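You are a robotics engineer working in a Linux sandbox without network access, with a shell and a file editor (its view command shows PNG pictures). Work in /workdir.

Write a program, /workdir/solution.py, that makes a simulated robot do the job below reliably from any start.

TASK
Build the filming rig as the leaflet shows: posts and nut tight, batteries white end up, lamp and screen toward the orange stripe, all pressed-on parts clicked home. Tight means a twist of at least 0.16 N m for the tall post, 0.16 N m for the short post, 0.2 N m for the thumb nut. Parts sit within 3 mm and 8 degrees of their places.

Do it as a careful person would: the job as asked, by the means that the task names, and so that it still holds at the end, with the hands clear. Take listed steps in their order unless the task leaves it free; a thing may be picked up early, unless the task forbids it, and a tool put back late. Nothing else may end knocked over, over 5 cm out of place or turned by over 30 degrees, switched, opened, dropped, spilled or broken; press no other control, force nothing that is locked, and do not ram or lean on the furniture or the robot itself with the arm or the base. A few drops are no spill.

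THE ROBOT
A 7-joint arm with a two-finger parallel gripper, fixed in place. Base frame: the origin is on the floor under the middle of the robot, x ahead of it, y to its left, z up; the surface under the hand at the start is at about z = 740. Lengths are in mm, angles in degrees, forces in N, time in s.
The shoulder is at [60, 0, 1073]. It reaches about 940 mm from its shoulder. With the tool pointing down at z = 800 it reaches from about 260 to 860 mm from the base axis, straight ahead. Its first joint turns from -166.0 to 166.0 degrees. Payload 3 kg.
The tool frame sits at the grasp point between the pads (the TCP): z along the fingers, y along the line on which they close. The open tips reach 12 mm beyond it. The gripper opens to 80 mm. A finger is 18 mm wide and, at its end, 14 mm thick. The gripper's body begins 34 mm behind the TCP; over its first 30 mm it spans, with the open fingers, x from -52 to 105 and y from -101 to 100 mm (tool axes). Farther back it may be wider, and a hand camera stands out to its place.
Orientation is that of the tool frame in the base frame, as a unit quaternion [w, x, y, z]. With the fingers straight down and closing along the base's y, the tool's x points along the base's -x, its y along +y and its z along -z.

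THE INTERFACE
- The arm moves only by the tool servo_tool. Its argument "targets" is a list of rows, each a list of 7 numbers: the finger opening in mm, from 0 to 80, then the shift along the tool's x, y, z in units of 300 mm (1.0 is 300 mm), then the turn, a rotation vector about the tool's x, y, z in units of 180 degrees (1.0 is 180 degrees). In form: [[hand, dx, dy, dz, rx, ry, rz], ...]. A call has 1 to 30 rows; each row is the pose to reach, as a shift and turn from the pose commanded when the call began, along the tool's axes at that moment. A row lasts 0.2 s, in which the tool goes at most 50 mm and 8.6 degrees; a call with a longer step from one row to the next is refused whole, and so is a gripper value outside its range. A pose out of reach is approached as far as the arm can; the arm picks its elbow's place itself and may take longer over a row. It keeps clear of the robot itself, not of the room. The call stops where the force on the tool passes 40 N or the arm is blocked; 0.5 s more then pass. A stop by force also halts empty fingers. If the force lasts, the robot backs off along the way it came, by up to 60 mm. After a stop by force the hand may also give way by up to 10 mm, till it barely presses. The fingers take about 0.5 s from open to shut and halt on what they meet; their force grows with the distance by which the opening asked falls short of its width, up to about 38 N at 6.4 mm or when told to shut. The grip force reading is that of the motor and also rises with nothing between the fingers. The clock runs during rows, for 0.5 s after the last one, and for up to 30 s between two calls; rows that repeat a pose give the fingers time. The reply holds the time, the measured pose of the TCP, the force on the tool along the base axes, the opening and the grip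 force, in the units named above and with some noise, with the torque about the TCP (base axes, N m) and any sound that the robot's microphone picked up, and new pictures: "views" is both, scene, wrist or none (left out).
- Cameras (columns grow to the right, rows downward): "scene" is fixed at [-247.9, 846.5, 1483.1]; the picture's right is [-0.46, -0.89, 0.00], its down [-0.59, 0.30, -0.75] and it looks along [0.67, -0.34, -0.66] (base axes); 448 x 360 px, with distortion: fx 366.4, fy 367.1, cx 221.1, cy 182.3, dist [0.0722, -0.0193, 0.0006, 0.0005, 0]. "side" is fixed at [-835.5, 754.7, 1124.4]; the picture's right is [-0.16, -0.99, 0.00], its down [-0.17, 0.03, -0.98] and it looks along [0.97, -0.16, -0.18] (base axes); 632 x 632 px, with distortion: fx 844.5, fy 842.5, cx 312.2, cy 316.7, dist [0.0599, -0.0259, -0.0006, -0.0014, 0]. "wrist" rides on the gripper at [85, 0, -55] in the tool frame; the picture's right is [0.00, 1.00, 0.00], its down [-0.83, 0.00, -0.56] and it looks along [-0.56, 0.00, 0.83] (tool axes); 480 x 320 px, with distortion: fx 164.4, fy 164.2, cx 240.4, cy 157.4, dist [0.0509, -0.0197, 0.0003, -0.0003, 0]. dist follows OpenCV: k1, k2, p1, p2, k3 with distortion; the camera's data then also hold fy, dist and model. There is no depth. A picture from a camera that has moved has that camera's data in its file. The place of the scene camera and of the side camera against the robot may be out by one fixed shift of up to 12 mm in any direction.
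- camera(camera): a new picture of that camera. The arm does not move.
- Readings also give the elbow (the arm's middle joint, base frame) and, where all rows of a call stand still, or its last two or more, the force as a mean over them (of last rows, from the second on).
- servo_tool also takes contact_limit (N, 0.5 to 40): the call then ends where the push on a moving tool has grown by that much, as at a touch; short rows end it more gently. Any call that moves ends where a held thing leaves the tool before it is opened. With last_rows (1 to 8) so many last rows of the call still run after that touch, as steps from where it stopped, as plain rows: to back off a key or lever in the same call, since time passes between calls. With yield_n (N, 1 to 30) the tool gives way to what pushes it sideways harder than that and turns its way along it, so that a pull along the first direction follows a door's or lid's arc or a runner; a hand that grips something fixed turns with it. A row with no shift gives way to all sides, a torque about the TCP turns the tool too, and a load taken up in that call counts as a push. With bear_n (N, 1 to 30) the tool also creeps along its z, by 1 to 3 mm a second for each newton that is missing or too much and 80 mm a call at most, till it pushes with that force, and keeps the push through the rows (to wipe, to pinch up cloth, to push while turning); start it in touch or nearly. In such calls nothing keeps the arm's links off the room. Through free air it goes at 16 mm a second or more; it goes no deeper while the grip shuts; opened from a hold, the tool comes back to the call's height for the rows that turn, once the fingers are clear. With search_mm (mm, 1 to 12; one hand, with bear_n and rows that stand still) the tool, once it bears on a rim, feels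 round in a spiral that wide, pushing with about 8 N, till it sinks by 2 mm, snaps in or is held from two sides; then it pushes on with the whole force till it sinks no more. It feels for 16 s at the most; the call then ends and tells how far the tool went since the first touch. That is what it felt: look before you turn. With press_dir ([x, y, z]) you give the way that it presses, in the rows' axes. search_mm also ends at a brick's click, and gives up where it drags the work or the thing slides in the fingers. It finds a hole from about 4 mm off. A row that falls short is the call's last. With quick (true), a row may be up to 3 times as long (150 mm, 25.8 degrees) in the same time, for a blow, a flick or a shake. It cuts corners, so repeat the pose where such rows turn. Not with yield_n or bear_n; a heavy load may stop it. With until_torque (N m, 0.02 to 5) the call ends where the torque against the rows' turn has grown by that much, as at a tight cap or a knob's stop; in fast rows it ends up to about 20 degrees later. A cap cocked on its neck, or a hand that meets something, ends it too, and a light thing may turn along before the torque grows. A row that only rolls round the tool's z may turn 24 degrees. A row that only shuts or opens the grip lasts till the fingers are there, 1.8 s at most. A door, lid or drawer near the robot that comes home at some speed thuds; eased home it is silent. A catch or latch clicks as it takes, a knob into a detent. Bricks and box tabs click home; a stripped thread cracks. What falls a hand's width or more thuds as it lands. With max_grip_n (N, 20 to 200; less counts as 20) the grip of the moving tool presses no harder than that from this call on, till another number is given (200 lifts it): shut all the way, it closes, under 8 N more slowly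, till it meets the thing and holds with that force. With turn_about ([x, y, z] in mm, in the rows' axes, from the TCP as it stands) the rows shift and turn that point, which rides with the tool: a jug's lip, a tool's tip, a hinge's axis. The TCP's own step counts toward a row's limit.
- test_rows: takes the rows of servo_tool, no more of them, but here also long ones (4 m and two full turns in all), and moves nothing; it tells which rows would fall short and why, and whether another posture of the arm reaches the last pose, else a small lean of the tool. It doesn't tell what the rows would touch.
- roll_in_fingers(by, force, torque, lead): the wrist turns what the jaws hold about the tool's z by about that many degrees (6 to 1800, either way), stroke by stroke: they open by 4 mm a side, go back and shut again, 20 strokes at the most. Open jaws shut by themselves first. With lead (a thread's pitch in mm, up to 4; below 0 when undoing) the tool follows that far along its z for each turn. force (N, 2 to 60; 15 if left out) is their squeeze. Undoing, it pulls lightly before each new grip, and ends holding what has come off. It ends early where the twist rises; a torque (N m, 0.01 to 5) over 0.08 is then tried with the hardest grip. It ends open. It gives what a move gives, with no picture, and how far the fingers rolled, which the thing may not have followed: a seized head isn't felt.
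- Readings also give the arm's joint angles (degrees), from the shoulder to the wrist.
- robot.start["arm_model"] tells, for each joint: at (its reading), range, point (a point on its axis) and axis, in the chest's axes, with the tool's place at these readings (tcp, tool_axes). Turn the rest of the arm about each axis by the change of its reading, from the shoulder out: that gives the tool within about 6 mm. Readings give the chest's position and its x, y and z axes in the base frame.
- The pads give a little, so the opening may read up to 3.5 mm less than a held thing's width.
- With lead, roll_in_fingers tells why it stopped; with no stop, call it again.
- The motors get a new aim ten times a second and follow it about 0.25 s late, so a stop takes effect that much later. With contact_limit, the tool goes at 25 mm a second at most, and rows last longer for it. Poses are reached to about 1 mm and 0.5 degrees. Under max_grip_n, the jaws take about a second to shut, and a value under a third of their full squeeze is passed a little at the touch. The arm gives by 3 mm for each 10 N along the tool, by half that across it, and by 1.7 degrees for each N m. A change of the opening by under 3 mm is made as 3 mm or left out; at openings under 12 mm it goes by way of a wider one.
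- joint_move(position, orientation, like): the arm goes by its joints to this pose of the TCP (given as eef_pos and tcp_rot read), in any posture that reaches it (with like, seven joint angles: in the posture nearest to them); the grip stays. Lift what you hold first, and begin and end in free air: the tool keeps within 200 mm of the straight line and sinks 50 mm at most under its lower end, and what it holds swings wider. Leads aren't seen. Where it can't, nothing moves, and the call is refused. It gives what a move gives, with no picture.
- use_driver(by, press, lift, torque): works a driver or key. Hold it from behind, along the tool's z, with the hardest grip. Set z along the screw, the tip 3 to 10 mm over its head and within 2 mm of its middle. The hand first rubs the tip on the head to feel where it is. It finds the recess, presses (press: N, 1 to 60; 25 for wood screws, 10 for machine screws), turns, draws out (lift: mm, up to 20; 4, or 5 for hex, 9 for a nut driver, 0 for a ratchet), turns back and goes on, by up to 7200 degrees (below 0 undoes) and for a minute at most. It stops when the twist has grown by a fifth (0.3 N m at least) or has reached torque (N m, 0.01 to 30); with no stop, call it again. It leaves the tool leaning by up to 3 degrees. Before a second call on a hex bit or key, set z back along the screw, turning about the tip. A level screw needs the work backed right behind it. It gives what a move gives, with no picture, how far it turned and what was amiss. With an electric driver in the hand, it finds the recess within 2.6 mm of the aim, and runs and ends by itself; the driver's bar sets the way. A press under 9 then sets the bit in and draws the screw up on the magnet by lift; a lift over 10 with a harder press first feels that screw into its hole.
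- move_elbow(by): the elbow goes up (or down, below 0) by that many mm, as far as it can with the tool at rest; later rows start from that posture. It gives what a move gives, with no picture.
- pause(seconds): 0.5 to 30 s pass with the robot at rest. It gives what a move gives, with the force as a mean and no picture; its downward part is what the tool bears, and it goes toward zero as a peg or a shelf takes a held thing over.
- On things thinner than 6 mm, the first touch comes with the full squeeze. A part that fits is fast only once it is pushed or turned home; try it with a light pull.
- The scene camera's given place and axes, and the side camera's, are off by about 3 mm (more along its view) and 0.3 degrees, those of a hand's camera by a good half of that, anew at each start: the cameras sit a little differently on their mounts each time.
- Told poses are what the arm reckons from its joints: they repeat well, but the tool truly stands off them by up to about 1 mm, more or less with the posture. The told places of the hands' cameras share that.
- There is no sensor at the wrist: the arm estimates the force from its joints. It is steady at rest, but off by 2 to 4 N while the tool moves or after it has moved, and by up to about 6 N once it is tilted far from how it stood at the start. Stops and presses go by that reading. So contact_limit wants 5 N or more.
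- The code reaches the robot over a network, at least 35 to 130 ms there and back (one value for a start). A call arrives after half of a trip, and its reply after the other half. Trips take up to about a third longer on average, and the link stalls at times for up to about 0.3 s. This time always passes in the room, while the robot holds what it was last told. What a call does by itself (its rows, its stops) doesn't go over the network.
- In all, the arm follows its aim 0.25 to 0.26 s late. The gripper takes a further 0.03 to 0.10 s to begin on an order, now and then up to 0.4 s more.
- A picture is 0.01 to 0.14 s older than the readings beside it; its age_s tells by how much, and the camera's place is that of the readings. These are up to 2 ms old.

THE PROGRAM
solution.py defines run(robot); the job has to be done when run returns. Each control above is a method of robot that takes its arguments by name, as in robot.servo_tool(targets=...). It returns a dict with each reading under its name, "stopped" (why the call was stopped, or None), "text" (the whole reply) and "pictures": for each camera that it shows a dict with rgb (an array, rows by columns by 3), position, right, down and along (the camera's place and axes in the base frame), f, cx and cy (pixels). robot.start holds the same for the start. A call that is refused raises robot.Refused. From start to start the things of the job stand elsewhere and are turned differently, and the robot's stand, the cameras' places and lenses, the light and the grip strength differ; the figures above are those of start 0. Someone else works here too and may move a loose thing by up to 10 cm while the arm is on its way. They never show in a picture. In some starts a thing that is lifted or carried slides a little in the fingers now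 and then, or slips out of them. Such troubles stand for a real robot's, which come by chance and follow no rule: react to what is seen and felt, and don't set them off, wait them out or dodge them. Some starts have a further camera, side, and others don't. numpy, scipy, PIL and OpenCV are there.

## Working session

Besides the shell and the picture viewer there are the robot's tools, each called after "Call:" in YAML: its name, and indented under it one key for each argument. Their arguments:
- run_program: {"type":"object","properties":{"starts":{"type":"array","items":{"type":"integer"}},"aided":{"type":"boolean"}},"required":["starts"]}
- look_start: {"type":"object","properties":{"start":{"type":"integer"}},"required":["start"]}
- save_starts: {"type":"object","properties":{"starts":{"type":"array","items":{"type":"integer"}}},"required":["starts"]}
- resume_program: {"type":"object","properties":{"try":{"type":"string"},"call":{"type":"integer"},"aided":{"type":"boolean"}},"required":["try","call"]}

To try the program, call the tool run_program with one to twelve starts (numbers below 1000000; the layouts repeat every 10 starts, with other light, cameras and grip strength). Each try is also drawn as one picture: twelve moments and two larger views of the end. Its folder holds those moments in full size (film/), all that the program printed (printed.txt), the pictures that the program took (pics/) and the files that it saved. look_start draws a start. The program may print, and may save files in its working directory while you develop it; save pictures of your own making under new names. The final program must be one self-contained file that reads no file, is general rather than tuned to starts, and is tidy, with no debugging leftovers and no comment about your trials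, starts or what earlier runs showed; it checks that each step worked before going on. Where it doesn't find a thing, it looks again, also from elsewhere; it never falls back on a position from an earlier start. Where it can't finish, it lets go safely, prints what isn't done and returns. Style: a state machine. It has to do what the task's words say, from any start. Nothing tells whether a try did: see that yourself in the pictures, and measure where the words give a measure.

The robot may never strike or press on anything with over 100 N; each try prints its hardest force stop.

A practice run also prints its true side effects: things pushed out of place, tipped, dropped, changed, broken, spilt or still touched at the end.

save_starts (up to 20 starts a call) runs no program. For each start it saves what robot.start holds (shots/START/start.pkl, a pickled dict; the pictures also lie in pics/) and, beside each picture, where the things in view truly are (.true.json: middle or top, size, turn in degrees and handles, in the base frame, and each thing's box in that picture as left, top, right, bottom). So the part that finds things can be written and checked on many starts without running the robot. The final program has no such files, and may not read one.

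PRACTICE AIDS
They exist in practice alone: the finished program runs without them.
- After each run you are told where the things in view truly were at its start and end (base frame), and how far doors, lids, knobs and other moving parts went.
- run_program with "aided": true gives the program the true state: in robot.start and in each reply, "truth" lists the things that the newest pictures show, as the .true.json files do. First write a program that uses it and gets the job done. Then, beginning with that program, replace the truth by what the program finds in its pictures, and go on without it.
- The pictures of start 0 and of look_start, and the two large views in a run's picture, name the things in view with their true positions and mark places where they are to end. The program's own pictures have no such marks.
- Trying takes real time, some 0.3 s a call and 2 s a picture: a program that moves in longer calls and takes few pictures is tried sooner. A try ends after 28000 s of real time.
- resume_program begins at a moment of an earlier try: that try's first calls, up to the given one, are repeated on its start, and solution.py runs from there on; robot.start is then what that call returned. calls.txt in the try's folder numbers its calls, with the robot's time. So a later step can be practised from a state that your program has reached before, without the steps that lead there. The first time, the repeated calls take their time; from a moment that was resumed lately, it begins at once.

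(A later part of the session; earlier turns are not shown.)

```bash
cd /workdir; cat src/h_planner.py
```

```text
# ---------------------------------------------------------------- planning

HOVER = 34  # how far back from a grasp the hand takes its last look
BLOCKED = 25  # the cost of having to move a loose part out of the way first
LEANS = (0, 8, -8, 15, -15, 22, -22, 30, -30)
FAR_LEANS = (*LEANS, 38, -38, 46, -46, 54, -54)
WORK_SPOTS = [(*LAMP_STUD, 60), (*MIC_STUD, 40), (0, 30, 85)]  # where the hand must stand upright over the plate


class Kind(Enum):
    MOUNT = "mount"
    PARK = "set aside"
    TURN = "turn upright"
    DRAG = "draw nearer"
    PUSH = "push back"
    NUDGE = "draw into the open"


@dataclass
class Move:
    kind: Kind
    name: str
    grip: Grip
    grasp: np.ndarray  # the tool in the thing's frame
    goal: np.ndarray
    costs: Counter  # by cause; a thing in the way is named

    @property
    def cost(self):
        return self.costs.total()

    def resembles(self, other):
        return (self.kind, self.name) == (other.kind, other.name) and np.allclose(self.grasp, other.grasp, atol=0.3)


def dragged(place, handle, shift, radius):
    """The places of a thing that swings freely behind the handle it is drawn by; radius is that of its footing."""
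    places, count = [], int(np.linalg.norm(shift) / 15) + 2
    for _ in range(count):
        arm, step = (apply(place, handle) - place[:3, 3]) * (1, 1, 0), shift / count
        spin = np.degrees(np.cross(arm, step)[2] / (radius ** 2 + arm @ arm))
        place = upright(*(place[:3, 3] + step + arm - turn(Z, spin) @ arm), yaw_of(place) + spin)
        places.append(place)
    return places


def sample(items, count):
    """At most count of the items, chosen at random."""
    return [items[k] for k in np.random.default_rng().permutation(len(items))[:count]]


def turns_left(name, place):
    """How often a part that lies like this must be turned before it stands."""
    x, y, z = place[2, :3]
    direct = any(grip.across in (None, "x" if abs(y) > abs(x) else "y") for grip in TURNING_GRIPS[name])
    return 0 if z > 0.85 else 1 if z > -0.3 and direct else 2


@lru_cache(None)
def landings(name, heading=0):
    """The poses in which a part can be let go on a table at height 0, each with the rest that it then falls into.

    A round part is taken to have its line at that heading level.
    """
    shape, found = SHAPES[name], []
    spins = (-heading, 180 - heading) if name in ROUND else (0,)
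    for rest, spin in itertools.product(rests(name)[name in IN_SLOTS:], spins):
        size = np.ptp(apply(rest, shape.corners), axis=0)
        steepest = 0.45 * np.degrees(np.arctan(size[:2].min() / size[2]))
        tilts = [axis * tilt for axis in (X, Y) for tilt in (-16, -8, 8, 16) if abs(tilt) < steepest]
        found += [(shape.laid(turn(tilt, 1) @ rest[:3, :3] @ turn(Z, spin)), rest) for tilt in (0 * X, *tilts)]
    return found


class Planner:
    """Chooses how to take each thing and where to put it, within reach and clear of all else."""

    def __init__(self, arm, bench):
        self.arm, self.bench = arm, bench
        self.failed = []  # moves that ended in trouble
        self.drawn = {name: np.eye(4) for name in LOOSE}  # how far each thing has been slid, in its own frame

    def home(self, name):
        """Where a thing would stand if the robot had not slid it."""
        return self.bench.places[name] @ inverse(self.drawn[name])

    def is_loose(self, name):
        return name in STEPS and name not in self.bench.bases

    def crowding(self, gaps, margin):
        return Counter({name: max(margin + 5 - gap, 0) if gap >= margin else BLOCKED if self.is_loose(name) else np.inf
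                        for name, gap in gaps.items()})

    def handling(self, name, place, grip, grasp, ignore=()):
        """The costs of having the hand at a thing: of coming to it, gripping it and rising."""
        tool = place @ grasp
        spare = self.arm.spare_reach(tool)
        if spare < 6:
            return Counter(reach=np.inf)
        approach = [backed(tool, length) for length in (0, HOVER / 2, HOVER)]
        gaps = self.bench.hand_gaps(approach + [raised(tool, 20), raised(tool, 45)], grip.opening, [name, *ignore])
        gaps["itself"] = gap_between(hand_shape(round(grip.opening)), approach, SHAPES[name], place)
        costs = self.crowding(gaps, 1.2)
        if np.inf not in costs.values():
            costs |= self.crowding(self.bench.gaps(WRIST, [pose(self.arm.wrist(tool))]), 0)
            costs |= self.crowding(self.bench.hand_gaps([tool], grip.width, [name, *ignore]), 1.2)
        return costs + Counter(reach=(30 - spare) / 5, lean=np.linalg.norm(attitude(tool)[1]) / 6,
                               roll=abs(self.arm.roll(tool)) / 120)

    def transfers(self, kind, name, goals, leans):
        """The ways to pick up a part and bring it to one of the goals."""
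        place, step = self.bench.places[name], STEPS[name]
        above = step.rest if kind is Kind.MOUNT and step.joint != "snap" else 0
        for (rank, grip), lean in itertools.product(enumerate(step.grips), leans):
            grasps = grip.grasps([lean])
            picks = [(self.handling(name, place, grip, grasp), grasp) for grasp in grasps]
            picks = sorted((pick for pick in picks if pick[0].total() < np.inf), key=lambda p: p[0].total())
            for (costs, grasp), goal in itertools.product(picks[:1] if name in ROUND else picks, goals):
                for spun in [goal @ other @ inverse(grasp) for other in grasps] if name in ROUND else [goal]:
                    yield Move(kind, name, grip, grasp, spun,
                               costs + self.handling(name, raised(spun, above), grip, grasp) + Counter(grip=2 * rank))

    def mounts(self, name):
        seat = self.bench.seat(name)
        return self.transfers(Kind.MOUNT, name, [seat, seat @ upright(yaw=180)] if name in REVERSIBLE else [seat], LEANS)

    def free_spots(self, name, size, avoid=(), margin=0):
        """Points with bare table for size round them, and for margin more toward the points to avoid; nearest first."""
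        bench, here = self.bench, self.bench.places[name][:3, 3]
        spots = np.array([(*(self.arm.shoulder + direction(self.arm.bearing(here) + side) * radius)[:2], bench.table)
                          for radius in range(480, 750, 20) for side in np.arange(-50, 50, 2.5)])
        ring = np.array([direction(angle) * (size + 12) * share for angle in range(0, 360, 30) for share in (0, 0.5, 1)])
        taken = []
        for spot in sorted(spots, key=lambda spot: np.linalg.norm(spot - here)):
            if (all(np.hypot(*np.subtract(spot, point)[:2]) > margin + size for point in avoid)
                    and all(np.linalg.norm(spot - other) > 50 for other in taken) and bench.is_bare(spot + ring).all()
                    and self.room_at(spot, name) > size + NEAR):
                taken.append(spot)
                yield spot

    def room_at(self, spot, name):
        """How far other things than this one are from a spot on the table."""
        return min(shape.gap(apply(inverse(place), spot + np.outer((10, 60), Z))).min() for shape, place in self.bench.others([name]))

    def parkings(self, name, avoid=(), margin=0):
        """The ways to set a part down on bare table near at hand, at least margin from the points to avoid."""
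        if not self.bench.stands(name):
            return self.turnings(name, avoid, margin)
        place, shape = self.bench.places[name], SHAPES[name]
        spots = self.free_spots(name, np.hypot(*np.maximum(-shape.low, shape.high)[:2]), avoid, margin)
        goals = (upright(*spot, yaw_of(place) + self.arm.bearing(spot) - self.arm.bearing(place[:3, 3])) for spot in spots)
        return self.transfers(Kind.PARK, name, [*itertools.islice((g for g in goals if distance(g, place) > 50), 2)], FAR_LEANS)

    def fallen_holds(self, name):
        """The grips and grasps, from all sides, that keep the hand above what a fallen part lies on."""
        place = self.bench.places[name]
        floor = max((apply(place, SHAPES[name].cloud)[:, 2]).min(), self.bench.table) + 2.4
        for grip in TURNING_GRIPS[name]:
            grasps = np.array(grip.grasps(np.arange(0, 360, 7.5)))
            slants, descents = np.abs((place @ grasps)[:, 2, 1]), -(place @ grasps)[:, 2, 2]
            usable = (slants < min(slants.min() + 0.02, 0.45)) & (descents > 0.25)
            for grasp, descent in zip(grasps[usable], descents[usable]):
                least = max(floor - lowest(hand_shape(round(grip.opening)), place @ grasp), 0) / descent
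                for short in [short for short, limit in ((least, 12), (least + 5, 9)) if short < limit]:
                    lever = np.linalg.norm(grip.point - SHAPES[name].middle)
                    yield grip, backed(grasp, short), Counter(grip=short / 3 + lever / 15)

    def turnings(self, name, avoid=(), margin=0):
        """The ways to pick up a fallen part and set it down upright, or at least nearer to that."""
        place, holds, options = self.bench.places[name], list(self.fallen_holds(name)), []
        for grip, grasp, costs in sample(holds, 500):
            for landing, rest in landings(name, round(angle_of(grasp[:3, 1])) if name in ROUND else 0):
                tool = landing @ grasp
                if abs(tool[2, 1]) < 0.05 and tool[2, 2] < -0.25 and lowest(hand_shape(round(grip.opening)), tool) > 2:
                    tilt = np.degrees(np.linalg.norm(landing[2, :3] - rest[2, :3]))
                    strain = 8 * (1 + tool[2, 2]) ** 2 + 8 * (1 + (place @ grasp)[2, 2]) ** 2
                    options.append((grip, grasp, landing, costs + Counter(turns=35 * turns_left(name, rest), tilt=tilt / 3, strain=strain)))
        picks = []
        for _, alike in itertools.groupby(sorted(options, key=lambda o: o[3].total()), lambda o: o[3]["turns"]):
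            picks += [(grip, grasp, landing, costs + self.handling(name, place, grip, grasp))
                      for grip, grasp, landing, costs in sample(list(alike), 200)]
        spots = itertools.islice(self.free_spots(name, SHAPES[name].radius, avoid, margin), 25)
        spots = sorted(spots, key=lambda spot: max(self.arm.radius(spot) - 580, 0) / 3 - min(self.room_at(spot, name), 140))[:3]
        for grip, grasp, landing, costs in sorted(picks, key=lambda o: o[3].total())[:6]:
            for spot, yaw in itertools.product(spots, range(0, 360, 30)) if costs.total() < np.inf else ():
                goal = upright(*spot, yaw) @ shifted(landing, -apply(landing, SHAPES[name].middle) * (1, 1, 0))
                askew = 20 * (1 + direction(self.arm.bearing(spot)) @ goal[:3, 2]) * (name == "filter")
                yield Move(Kind.TURN, name, grip, grasp, goal,
                           costs + self.handling(name, goal, grip, grasp) + Counter(askew=askew))

    def fallen_mounts(self, name):
        """The ways to bring a fallen part that cannot stand on the table straight to its seat."""
        place, seat = self.bench.places[name], self.bench.seat(name)
        goals = [seat, seat @ upright(yaw=180)] if name in REVERSIBLE else [seat]
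        for (grip, grasp, costs), goal in itertools.product(self.fallen_holds(name), goals):
            if grasp[2, 2] < -0.4:
                yield Move(Kind.MOUNT, name, grip, grasp, goal,
                           costs + self.handling(name, place, grip, grasp) + self.handling(name, goal, grip, grasp))

    def nudges(self, name):
        """The ways to draw a part that cannot be gripped into the open, with the shut fingers pressed on it."""
        bench, place, shape = self.bench, self.bench.places[name], SHAPES[name]
        top, holds = bench.surface(apply(place, shape.middles[:1]))[0], []
        for roll, lean in itertools.product(range(-90, 181, 15), (0, 20, -20, 40, -40, 55, -55)):
            tool = tool_at(top, self.arm.bearing(top) + roll, lean)
            corners = apply(tool, hand_shape(0).corners)
            grasp = inverse(place) @ shifted(tool, top + 5 * Z - corners[corners[:, 2] < corners[:, 2].min() + 0.1].mean(0))
            holds.append((self.handling(name, place, FINGERTIPS, grasp), grasp))
        holds = sorted((hold for hold in holds if hold[0].total() < np.inf), key=lambda hold: hold[0].total())[:8]

        def cramp(spot):
            return max(self.arm.radius(spot) - 650, 0) / 2 + max(90 - self.room_at((*spot[:2], bench.table), name), 0)

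        for side, length in itertools.product(range(0, 360, 20), (30, 60, 90)):
            shift = direction(side) * length
            way = line(place, shifted(place, shift), 10)
            rubs = min(bench.gaps(shape, [raised(at, 3) for at in way], [name]).values())
            rolls = np.linalg.norm(np.cross(place[:3, 2], direction(side))) * (name in ROUND)
            if cramp(top + shift) < cramp(top) - 10 and rubs > -1:
                for costs, grasp in holds:
                    gaps = bench.hand_gaps([at @ grasp for at in way], 0, [name])
                    yield Move(Kind.NUDGE, name, FINGERTIPS, grasp, way[-1], costs + self.crowding(gaps, 3)
                               + Counter(cramp=cramp(top + shift), way=length / 10, rolls=20 * rolls))

    def spare_reach(self, name, place):
        """How well the work on a thing, or on what it carries, would lie within reach if it stood at place."""
        if name == "plate":
            return min(map(self.arm.spare_upright, apply(place, WORK_SPOTS)))
        if name == "block":
            return min(self.spare_reach(item, place @ IN_BLOCK[item]) for item in self.bench.group(name)[1:])
        return self.arm.spare_upright(apply(place, STEPS[name].grips[0].point))

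    def handles(self, name):
        """The grips to draw a thing by, each with the part that it takes; and the radius of the thing's footing."""
        if name == "plate":
            return [(post, STEPS[post].grips[0]) if self.bench.bases.get(post) == name else (name, grip)
                    for post, grip in STUD_GRIPS.items()], 130
        if name == "block":
            return [(item, STEPS[item].grips[0]) for item in self.bench.group(name)[1:] if item not in IN_SLOTS], 75
        return [(name, grip) for grip in NEAR_GRIPS.get(name, ())], 1e3

    def drags(self, name):
        """The ways to draw a thing over the table till it lies within reach."""
        bench, place, group = self.bench, self.bench.places[name], self.bench.group(name)
        handles, footing = self.handles(name)
        lack = 26 - self.spare_reach(name, place)
        for part, grip in handles:
            holds = [(self.handling(part, bench.places[part], grip, grasp), bench.places[part] @ grasp)
                     for grasp in grip.grasps(FAR_LEANS if part == name else LEANS)]
            holds = sorted((hold for hold in holds if hold[0].total() < np.inf), key=lambda h: h[0].total())
            for (costs, tool), side in itertools.product(holds[:3], range(-60, 61, 10)):
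                handle, heading = apply(inverse(place), tool[:3, 3]), direction(self.arm.bearing(tool[:3, 3]) + 180 + side)
                ways = [(dragged(place, handle, heading * length, footing), length) for length in range(15, 230, 10)]
                way, length = min(ways, key=lambda pair: self.shortfall(name, pair[0][-1]) + pair[1] / 30)
                if self.shortfall(name, way[-1]) < 0.7 * lack:
                    tools = line(tool, shifted(tool, heading * length), 20)
                    yield Move(Kind.DRAG, name, grip, inverse(place) @ tool, shifted(place, heading * length),
                               costs + self.crowding(bench.hand_gaps(tools, grip.opening, group), 2.5)
                               + self.crowding(bench.gaps(SHAPES[name], way[1:], group), 5)
                               + Counter(way=(length / 30) ** 2, lack=self.shortfall(name, way[-1]),
                                         spin=abs(wrap(yaw_of(way[-1]) - yaw_of(place))) / 1.5))

    def shortfall(self, name, place):
        astray = distance(place, self.home(name)) - 44 if name == "plate" else 0
        return max(26 - self.spare_reach(name, place), 0) + max(astray, 0) / 2

    def pushes(self):
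        place, home = self.bench.places["block"], self.home("block")
        way = line(place, home, 20)
        for grip in PUSH_GRIPS:
            for grasp in (tool_at(grip.point, heading, lean) for heading, lean in ((90, 0), (90, 15), (90, 30), (270, 0), (270, -20))):
                yield Move(Kind.PUSH, "block", grip, grasp, home,
                           self.handling("block", place, grip, grasp) + self.handling("block", home, grip, grasp)
                           + self.crowding(self.bench.hand_gaps([at @ grasp for at in way], grip.opening, ["block"]), 2.5))

    def best(self, moves, depth=2):
        """The cheapest of the moves, or the move that clears its way; None if there is none."""
        moves = sorted((move for move in moves if move.cost < np.inf),
                       key=lambda move: move.cost + 6 * sum(move.resembles(other) for other in self.failed))
        for move in moves[:4]:
            blockers = [name for name, cost in move.costs.items() if cost >= BLOCKED and name in self.bench.places]
            if not blockers:
                return move
            place = self.bench.places[move.name]
            way = [place] if move.kind not in (Kind.DRAG, Kind.PUSH) else line(place, move.goal, 20)
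            avoid = [at[:3, 3] for at in (place, move.goal, *way)]
            clearing = depth and self.best(self.parkings(blockers[0], avoid, SHAPES[move.name].radius + 50), depth - 1)
            if clearing:
                return clearing
        return None

    def toward_mounting(self, name):
        """The next move that brings the part nearer to its place on the rig."""
        for carrier in {"plate", self.bench.root(name)} - {name}:
            if self.spare_reach(carrier, self.bench.places[carrier]) < 13:
                move = self.best(self.drags(carrier))
                if move:
                    return move
        if not self.bench.stands(name):
            return (name in IN_SLOTS and self.best(self.fallen_mounts(name))
                    or self.best(self.turnings(name)) or self.best(self.nudges(name)))
        move = self.best(self.mounts(name))
        if move and move.kind is Kind.MOUNT:
            for other in self.hemmed_in(move):
                return self.best(self.parkings(other, [move.goal[:3, 3]], 150)) or move
        if not move and self.is_loose(name):
            move = self.best(self.parkings(name)) or self.best(self.drags(name))
        return move

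    def can_take(self, name):
        return any(self.handling(name, self.bench.places[name], grip, grasp).total() < np.inf
                   for grip in STEPS[name].grips for grasp in grip.grasps(LEANS))

    def hemmed_in(self, move):
        """The loose parts that can be taken now, but no longer once the move is made."""
        future = Planner(self.arm, copy.copy(self.bench))
        future.bench.places = {**self.bench.places, move.name: move.goal}
        future.bench.bases = {**self.bench.bases, move.name: STEPS[move.name].base}
        return [name for name, place in future.bench.places.items() if future.is_loose(name)
                and distance(place, move.goal) < 220 and not future.can_take(name) and self.can_take(name)]

    def screwing_arc(self, name):
        """The heading at which to begin a stroke, and how far the hand can turn from there."""
        grip = STEPS[name].grips[0]
        point, rolls = apply(self.bench.seat(name), grip.point), np.arange(ROLL_RANGE[1], ROLL_RANGE[0], -3)
        headings = self.arm.bearing(point) + rolls
        free = [min(self.bench.hand_gaps([tool_at(point, heading)], grip.opening, [name]).values()) > 2.5
                for heading in headings]
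        runs = [[heading for heading, _ in run] for clear, run in itertools.groupby(zip(headings, free), lambda p: p[1]) if clear]
        run = max(runs, key=len, default=[0])
        if run[0] - run[-1] < 18:
            raise Trouble(f"there is no room to turn the {name}")
        spare = max(run[0] - run[-1] - 150, 0) / 2
        return run[0] - spare, run[0] - run[-1] - 2 * spare
```

```bash
cd /workdir; cat src/i_builder.py
```

```text
# ---------------------------------------------------------------- the job

MOST_MOVES = 12  # toward any one part
MOST_TROUBLES = 6  # with any one part
SAG = 20  # the room under a carried part, in case it has slid down in the fingers
SEATING, TIGHTENING, TIGHT = 0.22, 0.36, 0.25  # the twists that find a thread's seat, tighten it and prove it (N m)


class State(Enum):
    SURVEY = auto()
    PLAN = auto()
    APPROACH = auto()
    GRIP = auto()
    SLIDE = auto()
    NUDGE = auto()
    CARRY = auto()
    SET_DOWN = auto()
    ALIGN = auto()
    INSERT = auto()
    PRESS = auto()
    RELEASE = auto()
    SCREW = auto()
    CHECK = auto()
    RECOVER = auto()
    PUT_BACK = auto()
    GIVE_UP_HOLD = auto()
    FINISH = auto()
    DONE = auto()


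class Builder:
    """The state machine. Each state is the method of its name, which gives the next state or raises Trouble."""

    def __init__(self, robot):
        self.arm = Arm(robot)
        self.bench = Bench(self.arm.shoulder)
        self.pilot = Pilot(self.arm, self.bench)
        self.finder = Finder(self.arm, self.bench, self.pilot)
        self.planner = Planner(self.arm, self.bench)
        self.done = []
        self.given_up = set()  # missing things that are looked for again only when they are needed
        self.moves, self.troubles = Counter(), Counter()
        self.move = None
        self.origin = None  # where the held part came from, and what carried it there

    @property
    def part(self):
        """The part whose turn it is."""
        return next((name for name in STEPS if name not in self.done), "block")

    def run(self, state=State.SURVEY):
        while state is not State.DONE:
            try:
                entering(self, state)  #dev
                state = getattr(self, state.name.lower())()
            except Exception as trouble:
                report(trouble)  #dev
                print(f"{self.part}, {state.name.lower()}: {trouble}")
                self.troubles[self.part] += 1
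                self.planner.failed += [self.move] if self.move else []
                state = State.DONE if state is State.FINISH else State.RECOVER

    def survey(self):
        self.finder.survey()
        return State.PLAN

    def plan(self):
        bench, planner = self.bench, self.planner
        self.move = None
        needed = {"plate", "leaflet", self.part}
        if set(bench.missing) - self.given_up or needed - set(bench.places):
            self.finder.hunt()
            self.given_up = set(bench.missing)
        if needed - set(bench.places):
            raise Trouble("not found: " + ", ".join(bench.missing))
        if self.part in STEPS:
            self.move = planner.toward_mounting(self.part)
        elif SHAPES["block"].travel(bench.places["block"], planner.home("block")) > 30:
            self.move = planner.best(planner.pushes())
        else:
            return State.FINISH
        self.moves[self.part] += 1
        if not self.move or self.moves[self.part] > MOST_MOVES:
            raise Trouble("no way to go on was found")
        log("MOVE", self.move.kind.name, self.move.name, self.move.grip.point, "lean %.0f" % np.linalg.norm(attitude(self.move.grasp)[1]), {k: round(float(v)) for k, v in self.move.costs.items() if v > 2})  #dev
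        return State.APPROACH

    def approach(self):
        """Comes to the thing and makes sure that it, and all else in sight, still stands where it did."""
        move, bench, finder = self.move, self.bench, self.finder
        if move.name in IN_SLOTS and move.name in bench.bases:
            views = finder.views_of(move.name)
            if finder.refit(bench.root(move.name), views, 2):
                finder.refit(move.name, views, 18)
        before, root = bench.places[move.name], bench.root(move.name)
        self.pilot.travel(backed(before @ move.grasp, HOVER), move.grip.opening)
        view = finder.look()
        astray = set(finder.vanished(view))
        if not finder.refit(root, [view]) or SHAPES[move.name].travel(before, bench.places[move.name]) > 10:
            astray.add(root)
        elif move.name in IN_SLOTS:
            finder.refit(move.name, [view], 3)
        for name in astray:
            finder.locate(name)
        if astray and self.moves[self.part] > MOST_MOVES / 3:
            self.planner.failed.append(move)
        return State.PLAN if astray else State.GRIP

    def grip(self):
        arm, move = self.arm, self.move
        tool = self.bench.places[move.name] @ move.grasp
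        arm.settle(backed(tool, HOVER - 6))
        if arm.creep(tool, 4) > 3:
            raise Trouble(f"the fingers met something on their way to the {move.name}")
        if move.kind is Kind.NUDGE:
            return State.NUDGE
        if move.kind is not Kind.PUSH:
            arm.shut(move.grip.force)
            log("gripped", arm.width, (inverse(tool) @ arm.tool)[:3, 3].round(1), arm.force.round())  #dev
            if not move.grip.fits(arm.width):
                raise Trouble(f"the fingers did not get the {move.name}")
        return State.SLIDE if move.kind in (Kind.DRAG, Kind.PUSH) else State.CARRY

    def slide(self):
        """Draws or pushes a thing over the table, and looks where it came to stand."""
        arm, bench, move = self.arm, self.bench, self.move
        place, start = bench.places[move.name], arm.tool
        lift = 2.0 if move.name in STEPS else 0.0
        stopped = arm.follow([raised(arm.aim, lift), *line(raised(arm.aim, lift), raised(move.goal @ move.grasp, lift), 6, 2)])
        log("slid", stopped, arm.force.round(), arm.width)  #dev
        shift = (arm.tool[:3, 3] - start[:3, 3]) * (1, 1, 0)
        arm.follow([raised(arm.aim if move.kind is Kind.PUSH else arm.tool, -lift)])
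        if move.kind is Kind.DRAG:
            reached = dragged(place, move.grasp[:3, 3], shift, self.planner.handles(move.name)[1])[-1]
        else:
            reached = shifted(move.goal, place[:3, 3] + shift - move.goal[:3, 3])
        bench.move(move.name, reached @ inverse(place))
        self.let_go()
        self.finder.locate(move.name)
        self.planner.drawn[move.name] = self.planner.drawn[move.name] @ inverse(place) @ bench.places.get(move.name, reached)
        return State.PLAN

    def nudge(self):
        """Presses the fingertips on a part, draws it along, and looks how it has come to lie."""
        arm, move = self.arm, self.move
        shift = (move.goal - self.bench.places[move.name])[:3, 3]
        arm.creep(raised(arm.aim, -11), 1.5)
        arm.follow(line(arm.aim, raised(shifted(arm.aim, shift), -1.5), 4), contact_limit=14)
        self.rise(HOVER)
        self.finder.examine(move.name, move.goal)
        return State.PLAN

    def carry(self):
        arm, bench, move = self.arm, self.bench, self.move
        place = bench.places[move.name]
        slip = (inverse(place @ move.grasp) @ arm.tool)[:3, 3] * (1, 0, 1)
        self.origin = place, bench.bases.get(move.name)
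        self.pilot.load = move.name, shifted(inverse(move.grasp), -slip)
        bench.forget(move.name)
        self.rise(30)
        self.check_hold()
        self.pilot.travel(self.tool_for(self.hover))
        self.check_hold()
        return State.ALIGN if move.kind is Kind.MOUNT else State.SET_DOWN

    @property
    def hover(self):
        """The place over its goal at which a carried part is looked at."""
        move, step = self.move, STEPS[self.move.name]
        return self.beside(move.goal, 0, -step.shy, step.entry + SAG) if move.kind is Kind.MOUNT else raised(move.goal, SAG)

    def beside(self, place, *shift):
        """The place, shifted along the plate's axes."""
        return shifted(place, self.bench.places["plate"][:3, :3] @ shift)

    def tool_for(self, place):
        return place @ inverse(self.pilot.load[1])

    def check_hold(self):
        if not self.move.grip.fits(self.arm.width):
            log("LOST", self.move.name, self.arm.width, self.arm.tool[:3, 3].round(), self.arm.reading.get("heard"))  #dev
            raise Trouble(f"the {self.move.name} left the fingers")

    def rise(self, height):
        self.arm.fly([self.arm.within_reach(tool) for tool in line(self.arm.aim, raised(self.arm.aim, height), 5)])

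    def let_go(self):
        self.arm.hold(1, self.move.grip.opening)
        self.pilot.load = None
        self.arm.fly([self.arm.within_reach(tool) for tool in line(self.arm.aim, backed(self.arm.aim, HOVER), 10)])

    def lower(self, place, pecks=()):
        """Lowers the held part to a place, feeling for the way in if need be; tells whether it got there."""
        arm, goal = self.arm, self.tool_for(place)

        def sinks():
            arm.creep(raised(arm.aim, min(goal[2, 3] - arm.aim[2, 3], 0)), 2.5)
            log("lowered", (inverse(place) @ arm.tool @ self.pilot.load[1])[:3, 3].round(1), arm.force.round())  #dev
            self.check_hold()
            return arm.tool[2, 3] - goal[2, 3] < 5.5

        if sinks():
            return True
        for peck in pecks:
            arm.follow([raised(arm.tool, 2.5)])
            arm.follow([self.tool_for(self.beside(place, *peck, arm.aim[2, 3] - goal[2, 3]))] * 2)
            if sinks():
                return True
        for width in () if pecks else (3, 5):
            arm.search(width)
            if sinks():
                return True
        return False

    def set_down(self):
        name, goal = self.move.name, self.move.goal
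        self.finder.follow_slide(self.finder.look())
        self.arm.settle(self.tool_for(raised(goal, 7)))
        self.arm.creep(self.tool_for(raised(goal, -0.5 if self.move.kind is Kind.PARK else -3)), 1.5)
        self.check_hold()
        self.arm.follow([raised(self.arm.tool, 0.5)])
        self.bench.put(name, goal)
        self.let_go()
        if self.move.kind is Kind.TURN:
            self.finder.examine(name, goal)
        return State.PLAN

    def align(self):
        """Over its seat, finds how the part lies in the fingers and where its base stands."""
        bench, move = self.bench, self.move
        base, view = STEPS[move.name].base, self.finder.look()
        self.finder.follow_slide(view)
        before = bench.places[base]
        if not self.finder.refit("plate", [view], 2):
            raise Trouble("the rig is not where it was")
        if base not in ROUND and base != "plate":
            self.finder.refit(base, [view], 0.7)
        move.goal = bench.places[base] @ inverse(before) @ move.goal
        return State.INSERT

    def insert(self):
        arm, move, step = self.arm, self.move, STEPS[self.move.name]
        for shy in sorted({step.shy, 0}, reverse=True):
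            arm.settle(self.tool_for(self.beside(move.goal, 0, -shy, step.entry + 3)))
        if not self.lower(raised(move.goal, step.rest - 1), step.pecks):
            raise Trouble(f"the {move.name} did not go in")
        if move.name == "phone":
            error = (self.tool_for(move.goal) - arm.tool)[:3, 3] @ self.bench.places["plate"][:3, 0]
            arm.follow([self.beside(arm.aim, error, 0, 0)] * 2)
        return State.PRESS if step.joint == "snap" else State.RELEASE

    def press(self):
        """Presses the part home; where it does not click, presses again a little to each side."""
        arm, snaps, seated = self.arm, self.arm.snaps, self.tool_for(self.move.goal)
        sunk = raised(arm.aim, seated[2, 3] - arm.aim[2, 3])
        for spot in (sunk, seated, *(shifted(seated, 1.6 * direction(side)) for side in range(0, 360, 60))):
            arm.follow(line(arm.aim, raised(spot, arm.aim[2, 3] - spot[2, 3]), 1))
            for depth in np.arange(3, 18, 2.0):
                arm.follow(line(arm.aim, raised(spot, -depth), 2))
                if arm.snaps > snaps or arm.force[2] > 26:
                    break
            log("pressed", depth, (inverse(self.move.goal) @ arm.tool @ self.pilot.load[1])[:3, 3].round(1), arm.force.round(), arm.reading.get("heard"))  #dev
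            arm.follow([raised(arm.aim, arm.tool[2, 3] - arm.aim[2, 3])])
            if arm.snaps > snaps:
                return State.RELEASE
            arm.follow([raised(arm.aim, 1.5)])
        raise Trouble(f"the {self.move.name} did not click")

    def release(self):
        name, step = self.move.name, STEPS[self.move.name]
        self.bench.put(name, self.bench.seat(name), step.base)
        if step.joint == "screw":
            self.arm.hold(1, self.move.grip.opening)
            self.pilot.load = None
            return State.SCREW
        self.let_go()
        return State.CHECK

    def screw(self):
        """Winds the part down stroke by stroke, until it stands up to a firm twist."""
        arm, name, step = self.arm, self.move.name, STEPS[self.move.name]
        grip, (heading, arc) = step.grips[0], self.planner.screwing_arc(name)
        point, turned, tight = apply(self.bench.seat(name), grip.point), 0, False
        if arm.tool[2, 2] > -0.998 or not 0 <= (heading - attitude(arm.tool)[0]) % 360 <= arc:
            self.let_go()
            self.pilot.travel(tool_at(point + HOVER * Z, heading), grip.opening)
            arm.settle(tool_at(point + HOVER * Z, heading))
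            if arm.creep(tool_at(point + step.rest * Z, heading)) > 3:
                raise Trouble(f"the fingers met something on their way to the {name}")

        def stroke(degrees, force, torque):
            height = max(step.rest - turned * LEAD / 360, 0.5)
            arm.fly(arm.sweep(arm.aim, tool_at(point + height * Z, heading)), grip.opening)
            rose = arm.wind(min(degrees, arc), force, torque)
            log("wound", round(turned), torque, arm.reading["fingers rolled"], rose) if rose or force > 30 else 0  #dev
            return rose

        while not tight:
            if turned > 360 * (step.rest + 4) / LEAD:
                raise Trouble(f"the {name} does not get tight")
            seated = stroke(arc, 30, SEATING)
            turned += arm.reading["fingers rolled"] + 20 * seated
            if seated or turned > 360 * (step.rest + 1) / LEAD:
                stroke(50, 60, TIGHTENING)
                stroke(50, 60, TIGHTENING)
                tight = stroke(30, 60, TIGHT)
        self.let_go()
        return State.CHECK

    def check(self):
        """Looks whether the part sits in its seat."""
        bench, name = self.bench, self.move.name
        views = self.finder.views_of(name)
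        self.finder.refit("plate", views, 2)
        seat = bench.seat(name)
        starts = [(x, 0, 0, 0, 0, 0) for x in ((0, -7, 7, -14, 14) if name == "phone" else (0,))]
        fit = best_fit([(SHAPES[name], seat)], views, seat, (1.5, 1.5, 3, 0, 0, 0 if name in ROUND else 4),
                       bench.others([name]), starts, (5, 3, 2, 1.5))
        log("CHECK", name, told(fit, seat, seat), off(name, fit.motion @ seat))  #dev
        error = inverse(seat) @ fit.motion @ seat
        if fit.evidence < FAINT:
            bench.mislay(name, seat[:3, 3])
            raise Trouble(f"the {name} is not in its seat")
        if STEPS[name].joint == "slot" and (error[2, 3] > 4 or name == "phone" and abs(error[0, 3]) > 2):
            bench.put(name, fit.motion @ seat, STEPS[name].base)
            raise Trouble(f"the {name} sits off its place")
        if name not in ROUND:
            bench.put(name, seat @ upright(*error[:2, 3], 0, yaw_of(error)), STEPS[name].base)
        self.done.append(name)
        return State.PLAN

    def recover(self):
        """After a trouble: tries a held part again or puts it back; else frees the hand and looks anew."""
        arm, bench, move, troubles = self.arm, self.bench, self.move, self.troubles[self.part]
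        arm.aim = arm.tool
        if troubles > MOST_TROUBLES + 2 * bool(self.pilot.load):
            return State.FINISH
        if self.pilot.load and not move.grip.fits(arm.width):
            return State.GIVE_UP_HOLD
        if self.pilot.load and (troubles % 2 == 0 or troubles > MOST_TROUBLES or move.kind is not Kind.MOUNT):
            return State.PUT_BACK
        if self.pilot.load:
            self.rise(SAG)
            self.pilot.travel(self.tool_for(self.hover))
            return State.ALIGN
        if "plate" not in bench.places and not self.done:
            return State.SURVEY
        if move:
            self.let_go()
        name = move.name if move else self.part
        for carrier in {"plate", bench.root(name)} & set(bench.places) - set(STEPS):
            self.finder.locate(carrier)
        if name in STEPS and name in bench.places:
            self.finder.examine(name, bench.places[name])
        return State.PLAN

    def put_back(self):
        """Returns the held part to where it came from, so that it can be taken anew."""
        name, (place, base) = self.move.name, self.origin
        entry = 18 if base == "block" else STEPS[name].entry if base else 0
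        self.rise(SAG)
        self.pilot.travel(self.tool_for(raised(place, entry + SAG)))
        self.finder.follow_slide(self.finder.look())
        self.arm.creep(self.tool_for(raised(place, entry + 5 if base else -3)))
        if base:
            self.lower(raised(place, -0.5))
        self.arm.follow([raised(self.arm.tool, 0.5)])
        self.bench.put(name, place, base)
        self.let_go()
        self.finder.locate("plate")
        self.finder.examine(name, place)
        return State.FINISH if self.troubles[self.part] > MOST_TROUBLES else State.PLAN

    def give_up_hold(self):
        """Frees the hand of a part that has slipped; one that is still caught somehow is first set down."""
        arm, name = self.arm, self.move.name
        if arm.width > 2:
            tool = self.tool_for(self.origin[0])
            if np.hypot(*(arm.tool - tool)[:2, 3]) > 5:
                self.pilot.travel(raised(tool, 70))
            arm.creep(tool)
        here = apply(arm.tool @ self.pilot.load[1], SHAPES[name].middle)
        back = self.origin[0][:3, 3] - here
        self.bench.mislay(name, here + unit(back) * min(np.linalg.norm(back) / 2, 60))
        self.let_go()
        self.rise(max(self.bench.table + 140 - arm.aim[2, 3], 1))
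        return State.FINISH if self.troubles[self.part] > MOST_TROUBLES else State.PLAN

    def finish(self):
        """Tells how the job ended, sets down what the hand still holds and takes the hand clear."""
        arm, left = self.arm, [name for name in STEPS if name not in self.done]
        print("Not done: " + ", ".join(left) if left else "The rig is built.")
        if self.pilot.load:
            arm.creep(raised(arm.aim, self.bench.table - arm.aim[2, 3]))
        if self.move:
            self.let_go()
        self.rise(max(self.bench.table + 300 - arm.aim[2, 3], 1))
        return State.DONE


def run(robot):
    Builder(robot).run()
```

```bash
cd /workdir; cat dev/mk.py; cat dev/hooks.py; cp -r src /tmp/src_ctx8; python3 dev/mk.py final; grep -n "#dev\|log(" solution.py | head; wc solution.py; python3 -m pyflakes solution.py 2>&1 | head
```

```text
# python3 dev/mk.py dev [resume.pkl|-] [until]   |   python3 dev/mk.py final
import sys,glob,os
src=''.join(open(f).read() for f in sorted(glob.glob('/workdir/src/[a-z]_*.py')))
if sys.argv[1]=='final':
    out='\n'.join(l for l in src.split('\n') if not l.rstrip().endswith('#dev'))
else:
    resume=sys.argv[2] if len(sys.argv)>2 and sys.argv[2]!='-' else None
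    out=src+'\n\n'+open('/workdir/dev/hooks.py').read()+'\ndef run(robot): dev_run(robot,%r,%r,%r)\n'%(resume and os.path.abspath(resume),sys.argv[3] if len(sys.argv)>3 else None,sys.argv[4] if len(sys.argv)>4 else None)
open('/workdir/solution.py','w').write(out); compile(out,'solution.py','exec')
# development hooks: logging, truth comparison, state snapshots
import pickle,os,sys,time,glob
NAMES={'rig plate':'plate','phone cradle':'cradle','smartphone':'phone','lamp filter':'filter','thumb nut':'nut','video lamp':'lamp','battery cover':'cover','top clamp':'clamp','microphone holder':'holder','parts block':'block'}
DEV=dict(truth=[],robot=None,t0=time.time(),last=None)
def ncall(): return DEV['robot']._n-1+DEV.get('offset',0)
def log(*a,quiet=False):
    with open('log.txt','a') as f: print('#%d'%ncall(),*a,file=f)
def saw(reading,view):
    DEV['truth']=reading.get('truth') or []
    pickle.dump(reading,open('v%04d.pkl'%ncall(),'wb'))
def show(P): return '%s yaw %.1f tilt %.1f'%(P[:3,3].round(1),yaw_of(P),tilt_of(P))
def off(name,P):
    key='battery' if 'battery' in name and name!='cover' else name
    c=[t for t in DEV['truth'] if NAMES.get(t['name'],t['name'])==key]
    if not c: return ''
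    m=apply(P,SHAPES[name].middle); t=min(c,key=lambda t:np.linalg.norm(m-t['centre']))
    return 'ERR(%.1f %.1f %.1f%s%s)'%(*(m-t['centre']),'' if name in ROUND else ' y%.1f'%wrap(yaw_of(P)-t['yaw'],180),' t%d/%.0f'%(t['tilt'],tilt_of(P)) if t['tilt'] or tilt_of(P)>1 else '')
def told(fit,place,frame=None):
    F=pose(place[:3,3]) if frame is None else frame; D=inverse(F)@fit.motion@F
    return 's%.2f n%d c%.2f d(%.1f %.1f %.1f|%.1f %.1f %.1f)'%(fit.support,fit.seen,fit.colour,*D[:3,3],*Rotation.from_matrix(D[:3,:3]).as_rotvec(degrees=True))
class Halt(BaseException): pass
def report(e):
    import traceback
    if not isinstance(e,Trouble): log('PRINT CRASH',traceback.format_exc()[-900:].replace('\n',' | '))
def halt(): raise Halt()
def snapshot(b,state):
    d=dict(state=state.name,call=ncall())
    for k in ('arm','bench','pilot','finder','planner',''):
        o=getattr(b,k) if k else b
        d[k]={a:v for a,v in vars(o).items() if a not in('arm','bench','pilot','finder','planner','robot','cells','move','reading')}
    d['move']=b.move and {**vars(b.move),'kind':b.move.kind.name,'grip':vars(b.move.grip)}
    d['tint']=b.finder.tint; d['planner']['failed']=[]; d['time']=b.arm.reading['time']; d['pos']=b.arm.reading['eef_pos']
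    pickle.dump(d,open('s%04d_%s.pkl'%(ncall(),state.name),'wb'))
def restore(b,f):
    d=pickle.load(open(f,'rb'))
    for k in ('arm','bench','pilot','finder','planner',''): vars(getattr(b,k) if k else b).update(d[k])
    if b.bench.rim is None: b.bench.rim=b.bench.walls
    m=d['move']; b.move=m and Move(**{**m,'kind':Kind[m['kind']],'grip':Grip(**m['grip'])})
    return State[d['state']]
def entering(b,state):
    snapshot(b,state)
    if state.name in('PLAN','RECOVER','FINISH'): log('==',state.name,b.part,'real %.0fs'%(time.time()-DEV['t0']),'sim %.0f'%b.arm.reading['time'])
    if state.name=='PLAN' and b.part==DEV.get('until'): halt()
def gym(spec):
    rng=np.random.default_rng(int.from_bytes(os.urandom(4),'little')); names=[n for n in STEPS if (n in spec.split(',') if spec[0]>'9' else rng.random()<float(spec))]
    names=[n for n in names if n!='phone' or 'phone' in spec]; log('GYM',names); travel=Pilot.travel
    def dropping(self,goal,opening=None):
        if not self.load or self.load[0] not in names: return travel(self,goal,opening)
        n=self.load[0]; names.remove(n); arm=self.arm; way=self.route(goal,arm.width); way=[p for a,b in zip([arm.aim,*way],way) for p in line(a,b,45,8.3) if distance(a,b)>.5 or not np.allclose(a,b,atol=.01)]
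        k=int(rng.integers(0,max(1,min(len(way)-2,10)))); way=(way+way[-1:]*3)[:k+3]; rel=[inverse(arm.aim)@p for p in way]; w=min(arm.width+14,80)
        rows=[[0 if i<k else w,*(r[:3,3]/300).tolist(),*(Rotation.from_matrix(r[:3,:3]).as_rotvec()/np.pi).tolist()] for i,r in enumerate(rel)]
        arm.call('servo_tool',targets=rows); arm.aim=arm.tool; arm.hold(2,w); arm.hold(1,0); log('DROP',n,'row',k,'foot %.0f'%((arm.tool@self.load[1])[2,3]-self.bench.table),'w',arm.width)
        raise Trouble('dropped on purpose')
    Pilot.travel=dropping
def dev_run(robot,resume=None,until=None,drops=None):
    DEV.update(robot=robot,until=until)
    if drops: gym(drops)
    global print
    import builtins
    def print(*a,**k):
        builtins.print(*a,**k)
        if 'file' not in k: log('PRINT',*a)
    try:
        if resume:
            Finder.__init__=lambda s,a,b,p:vars(s).update(arm=a,bench=b,pilot=p)
            b=Builder(robot); st=restore(b,resume); DEV['offset']=pickle.load(open(resume,'rb'))['call']+1; b.run(st)
        else: Builder(robot).run()
    except Halt: print('halted')
def lie_off(name,e,P,base): return '=> %.2f up(%.2f %.2f %.2f) at(%.0f %.0f %.0f) %s %s'%(e,*P[2,:3],*apply(P,SHAPES[name].middle),base or '',off(name,P))
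  2199  13585 115840 solution.py
python3.13: No module named pyflakes
```

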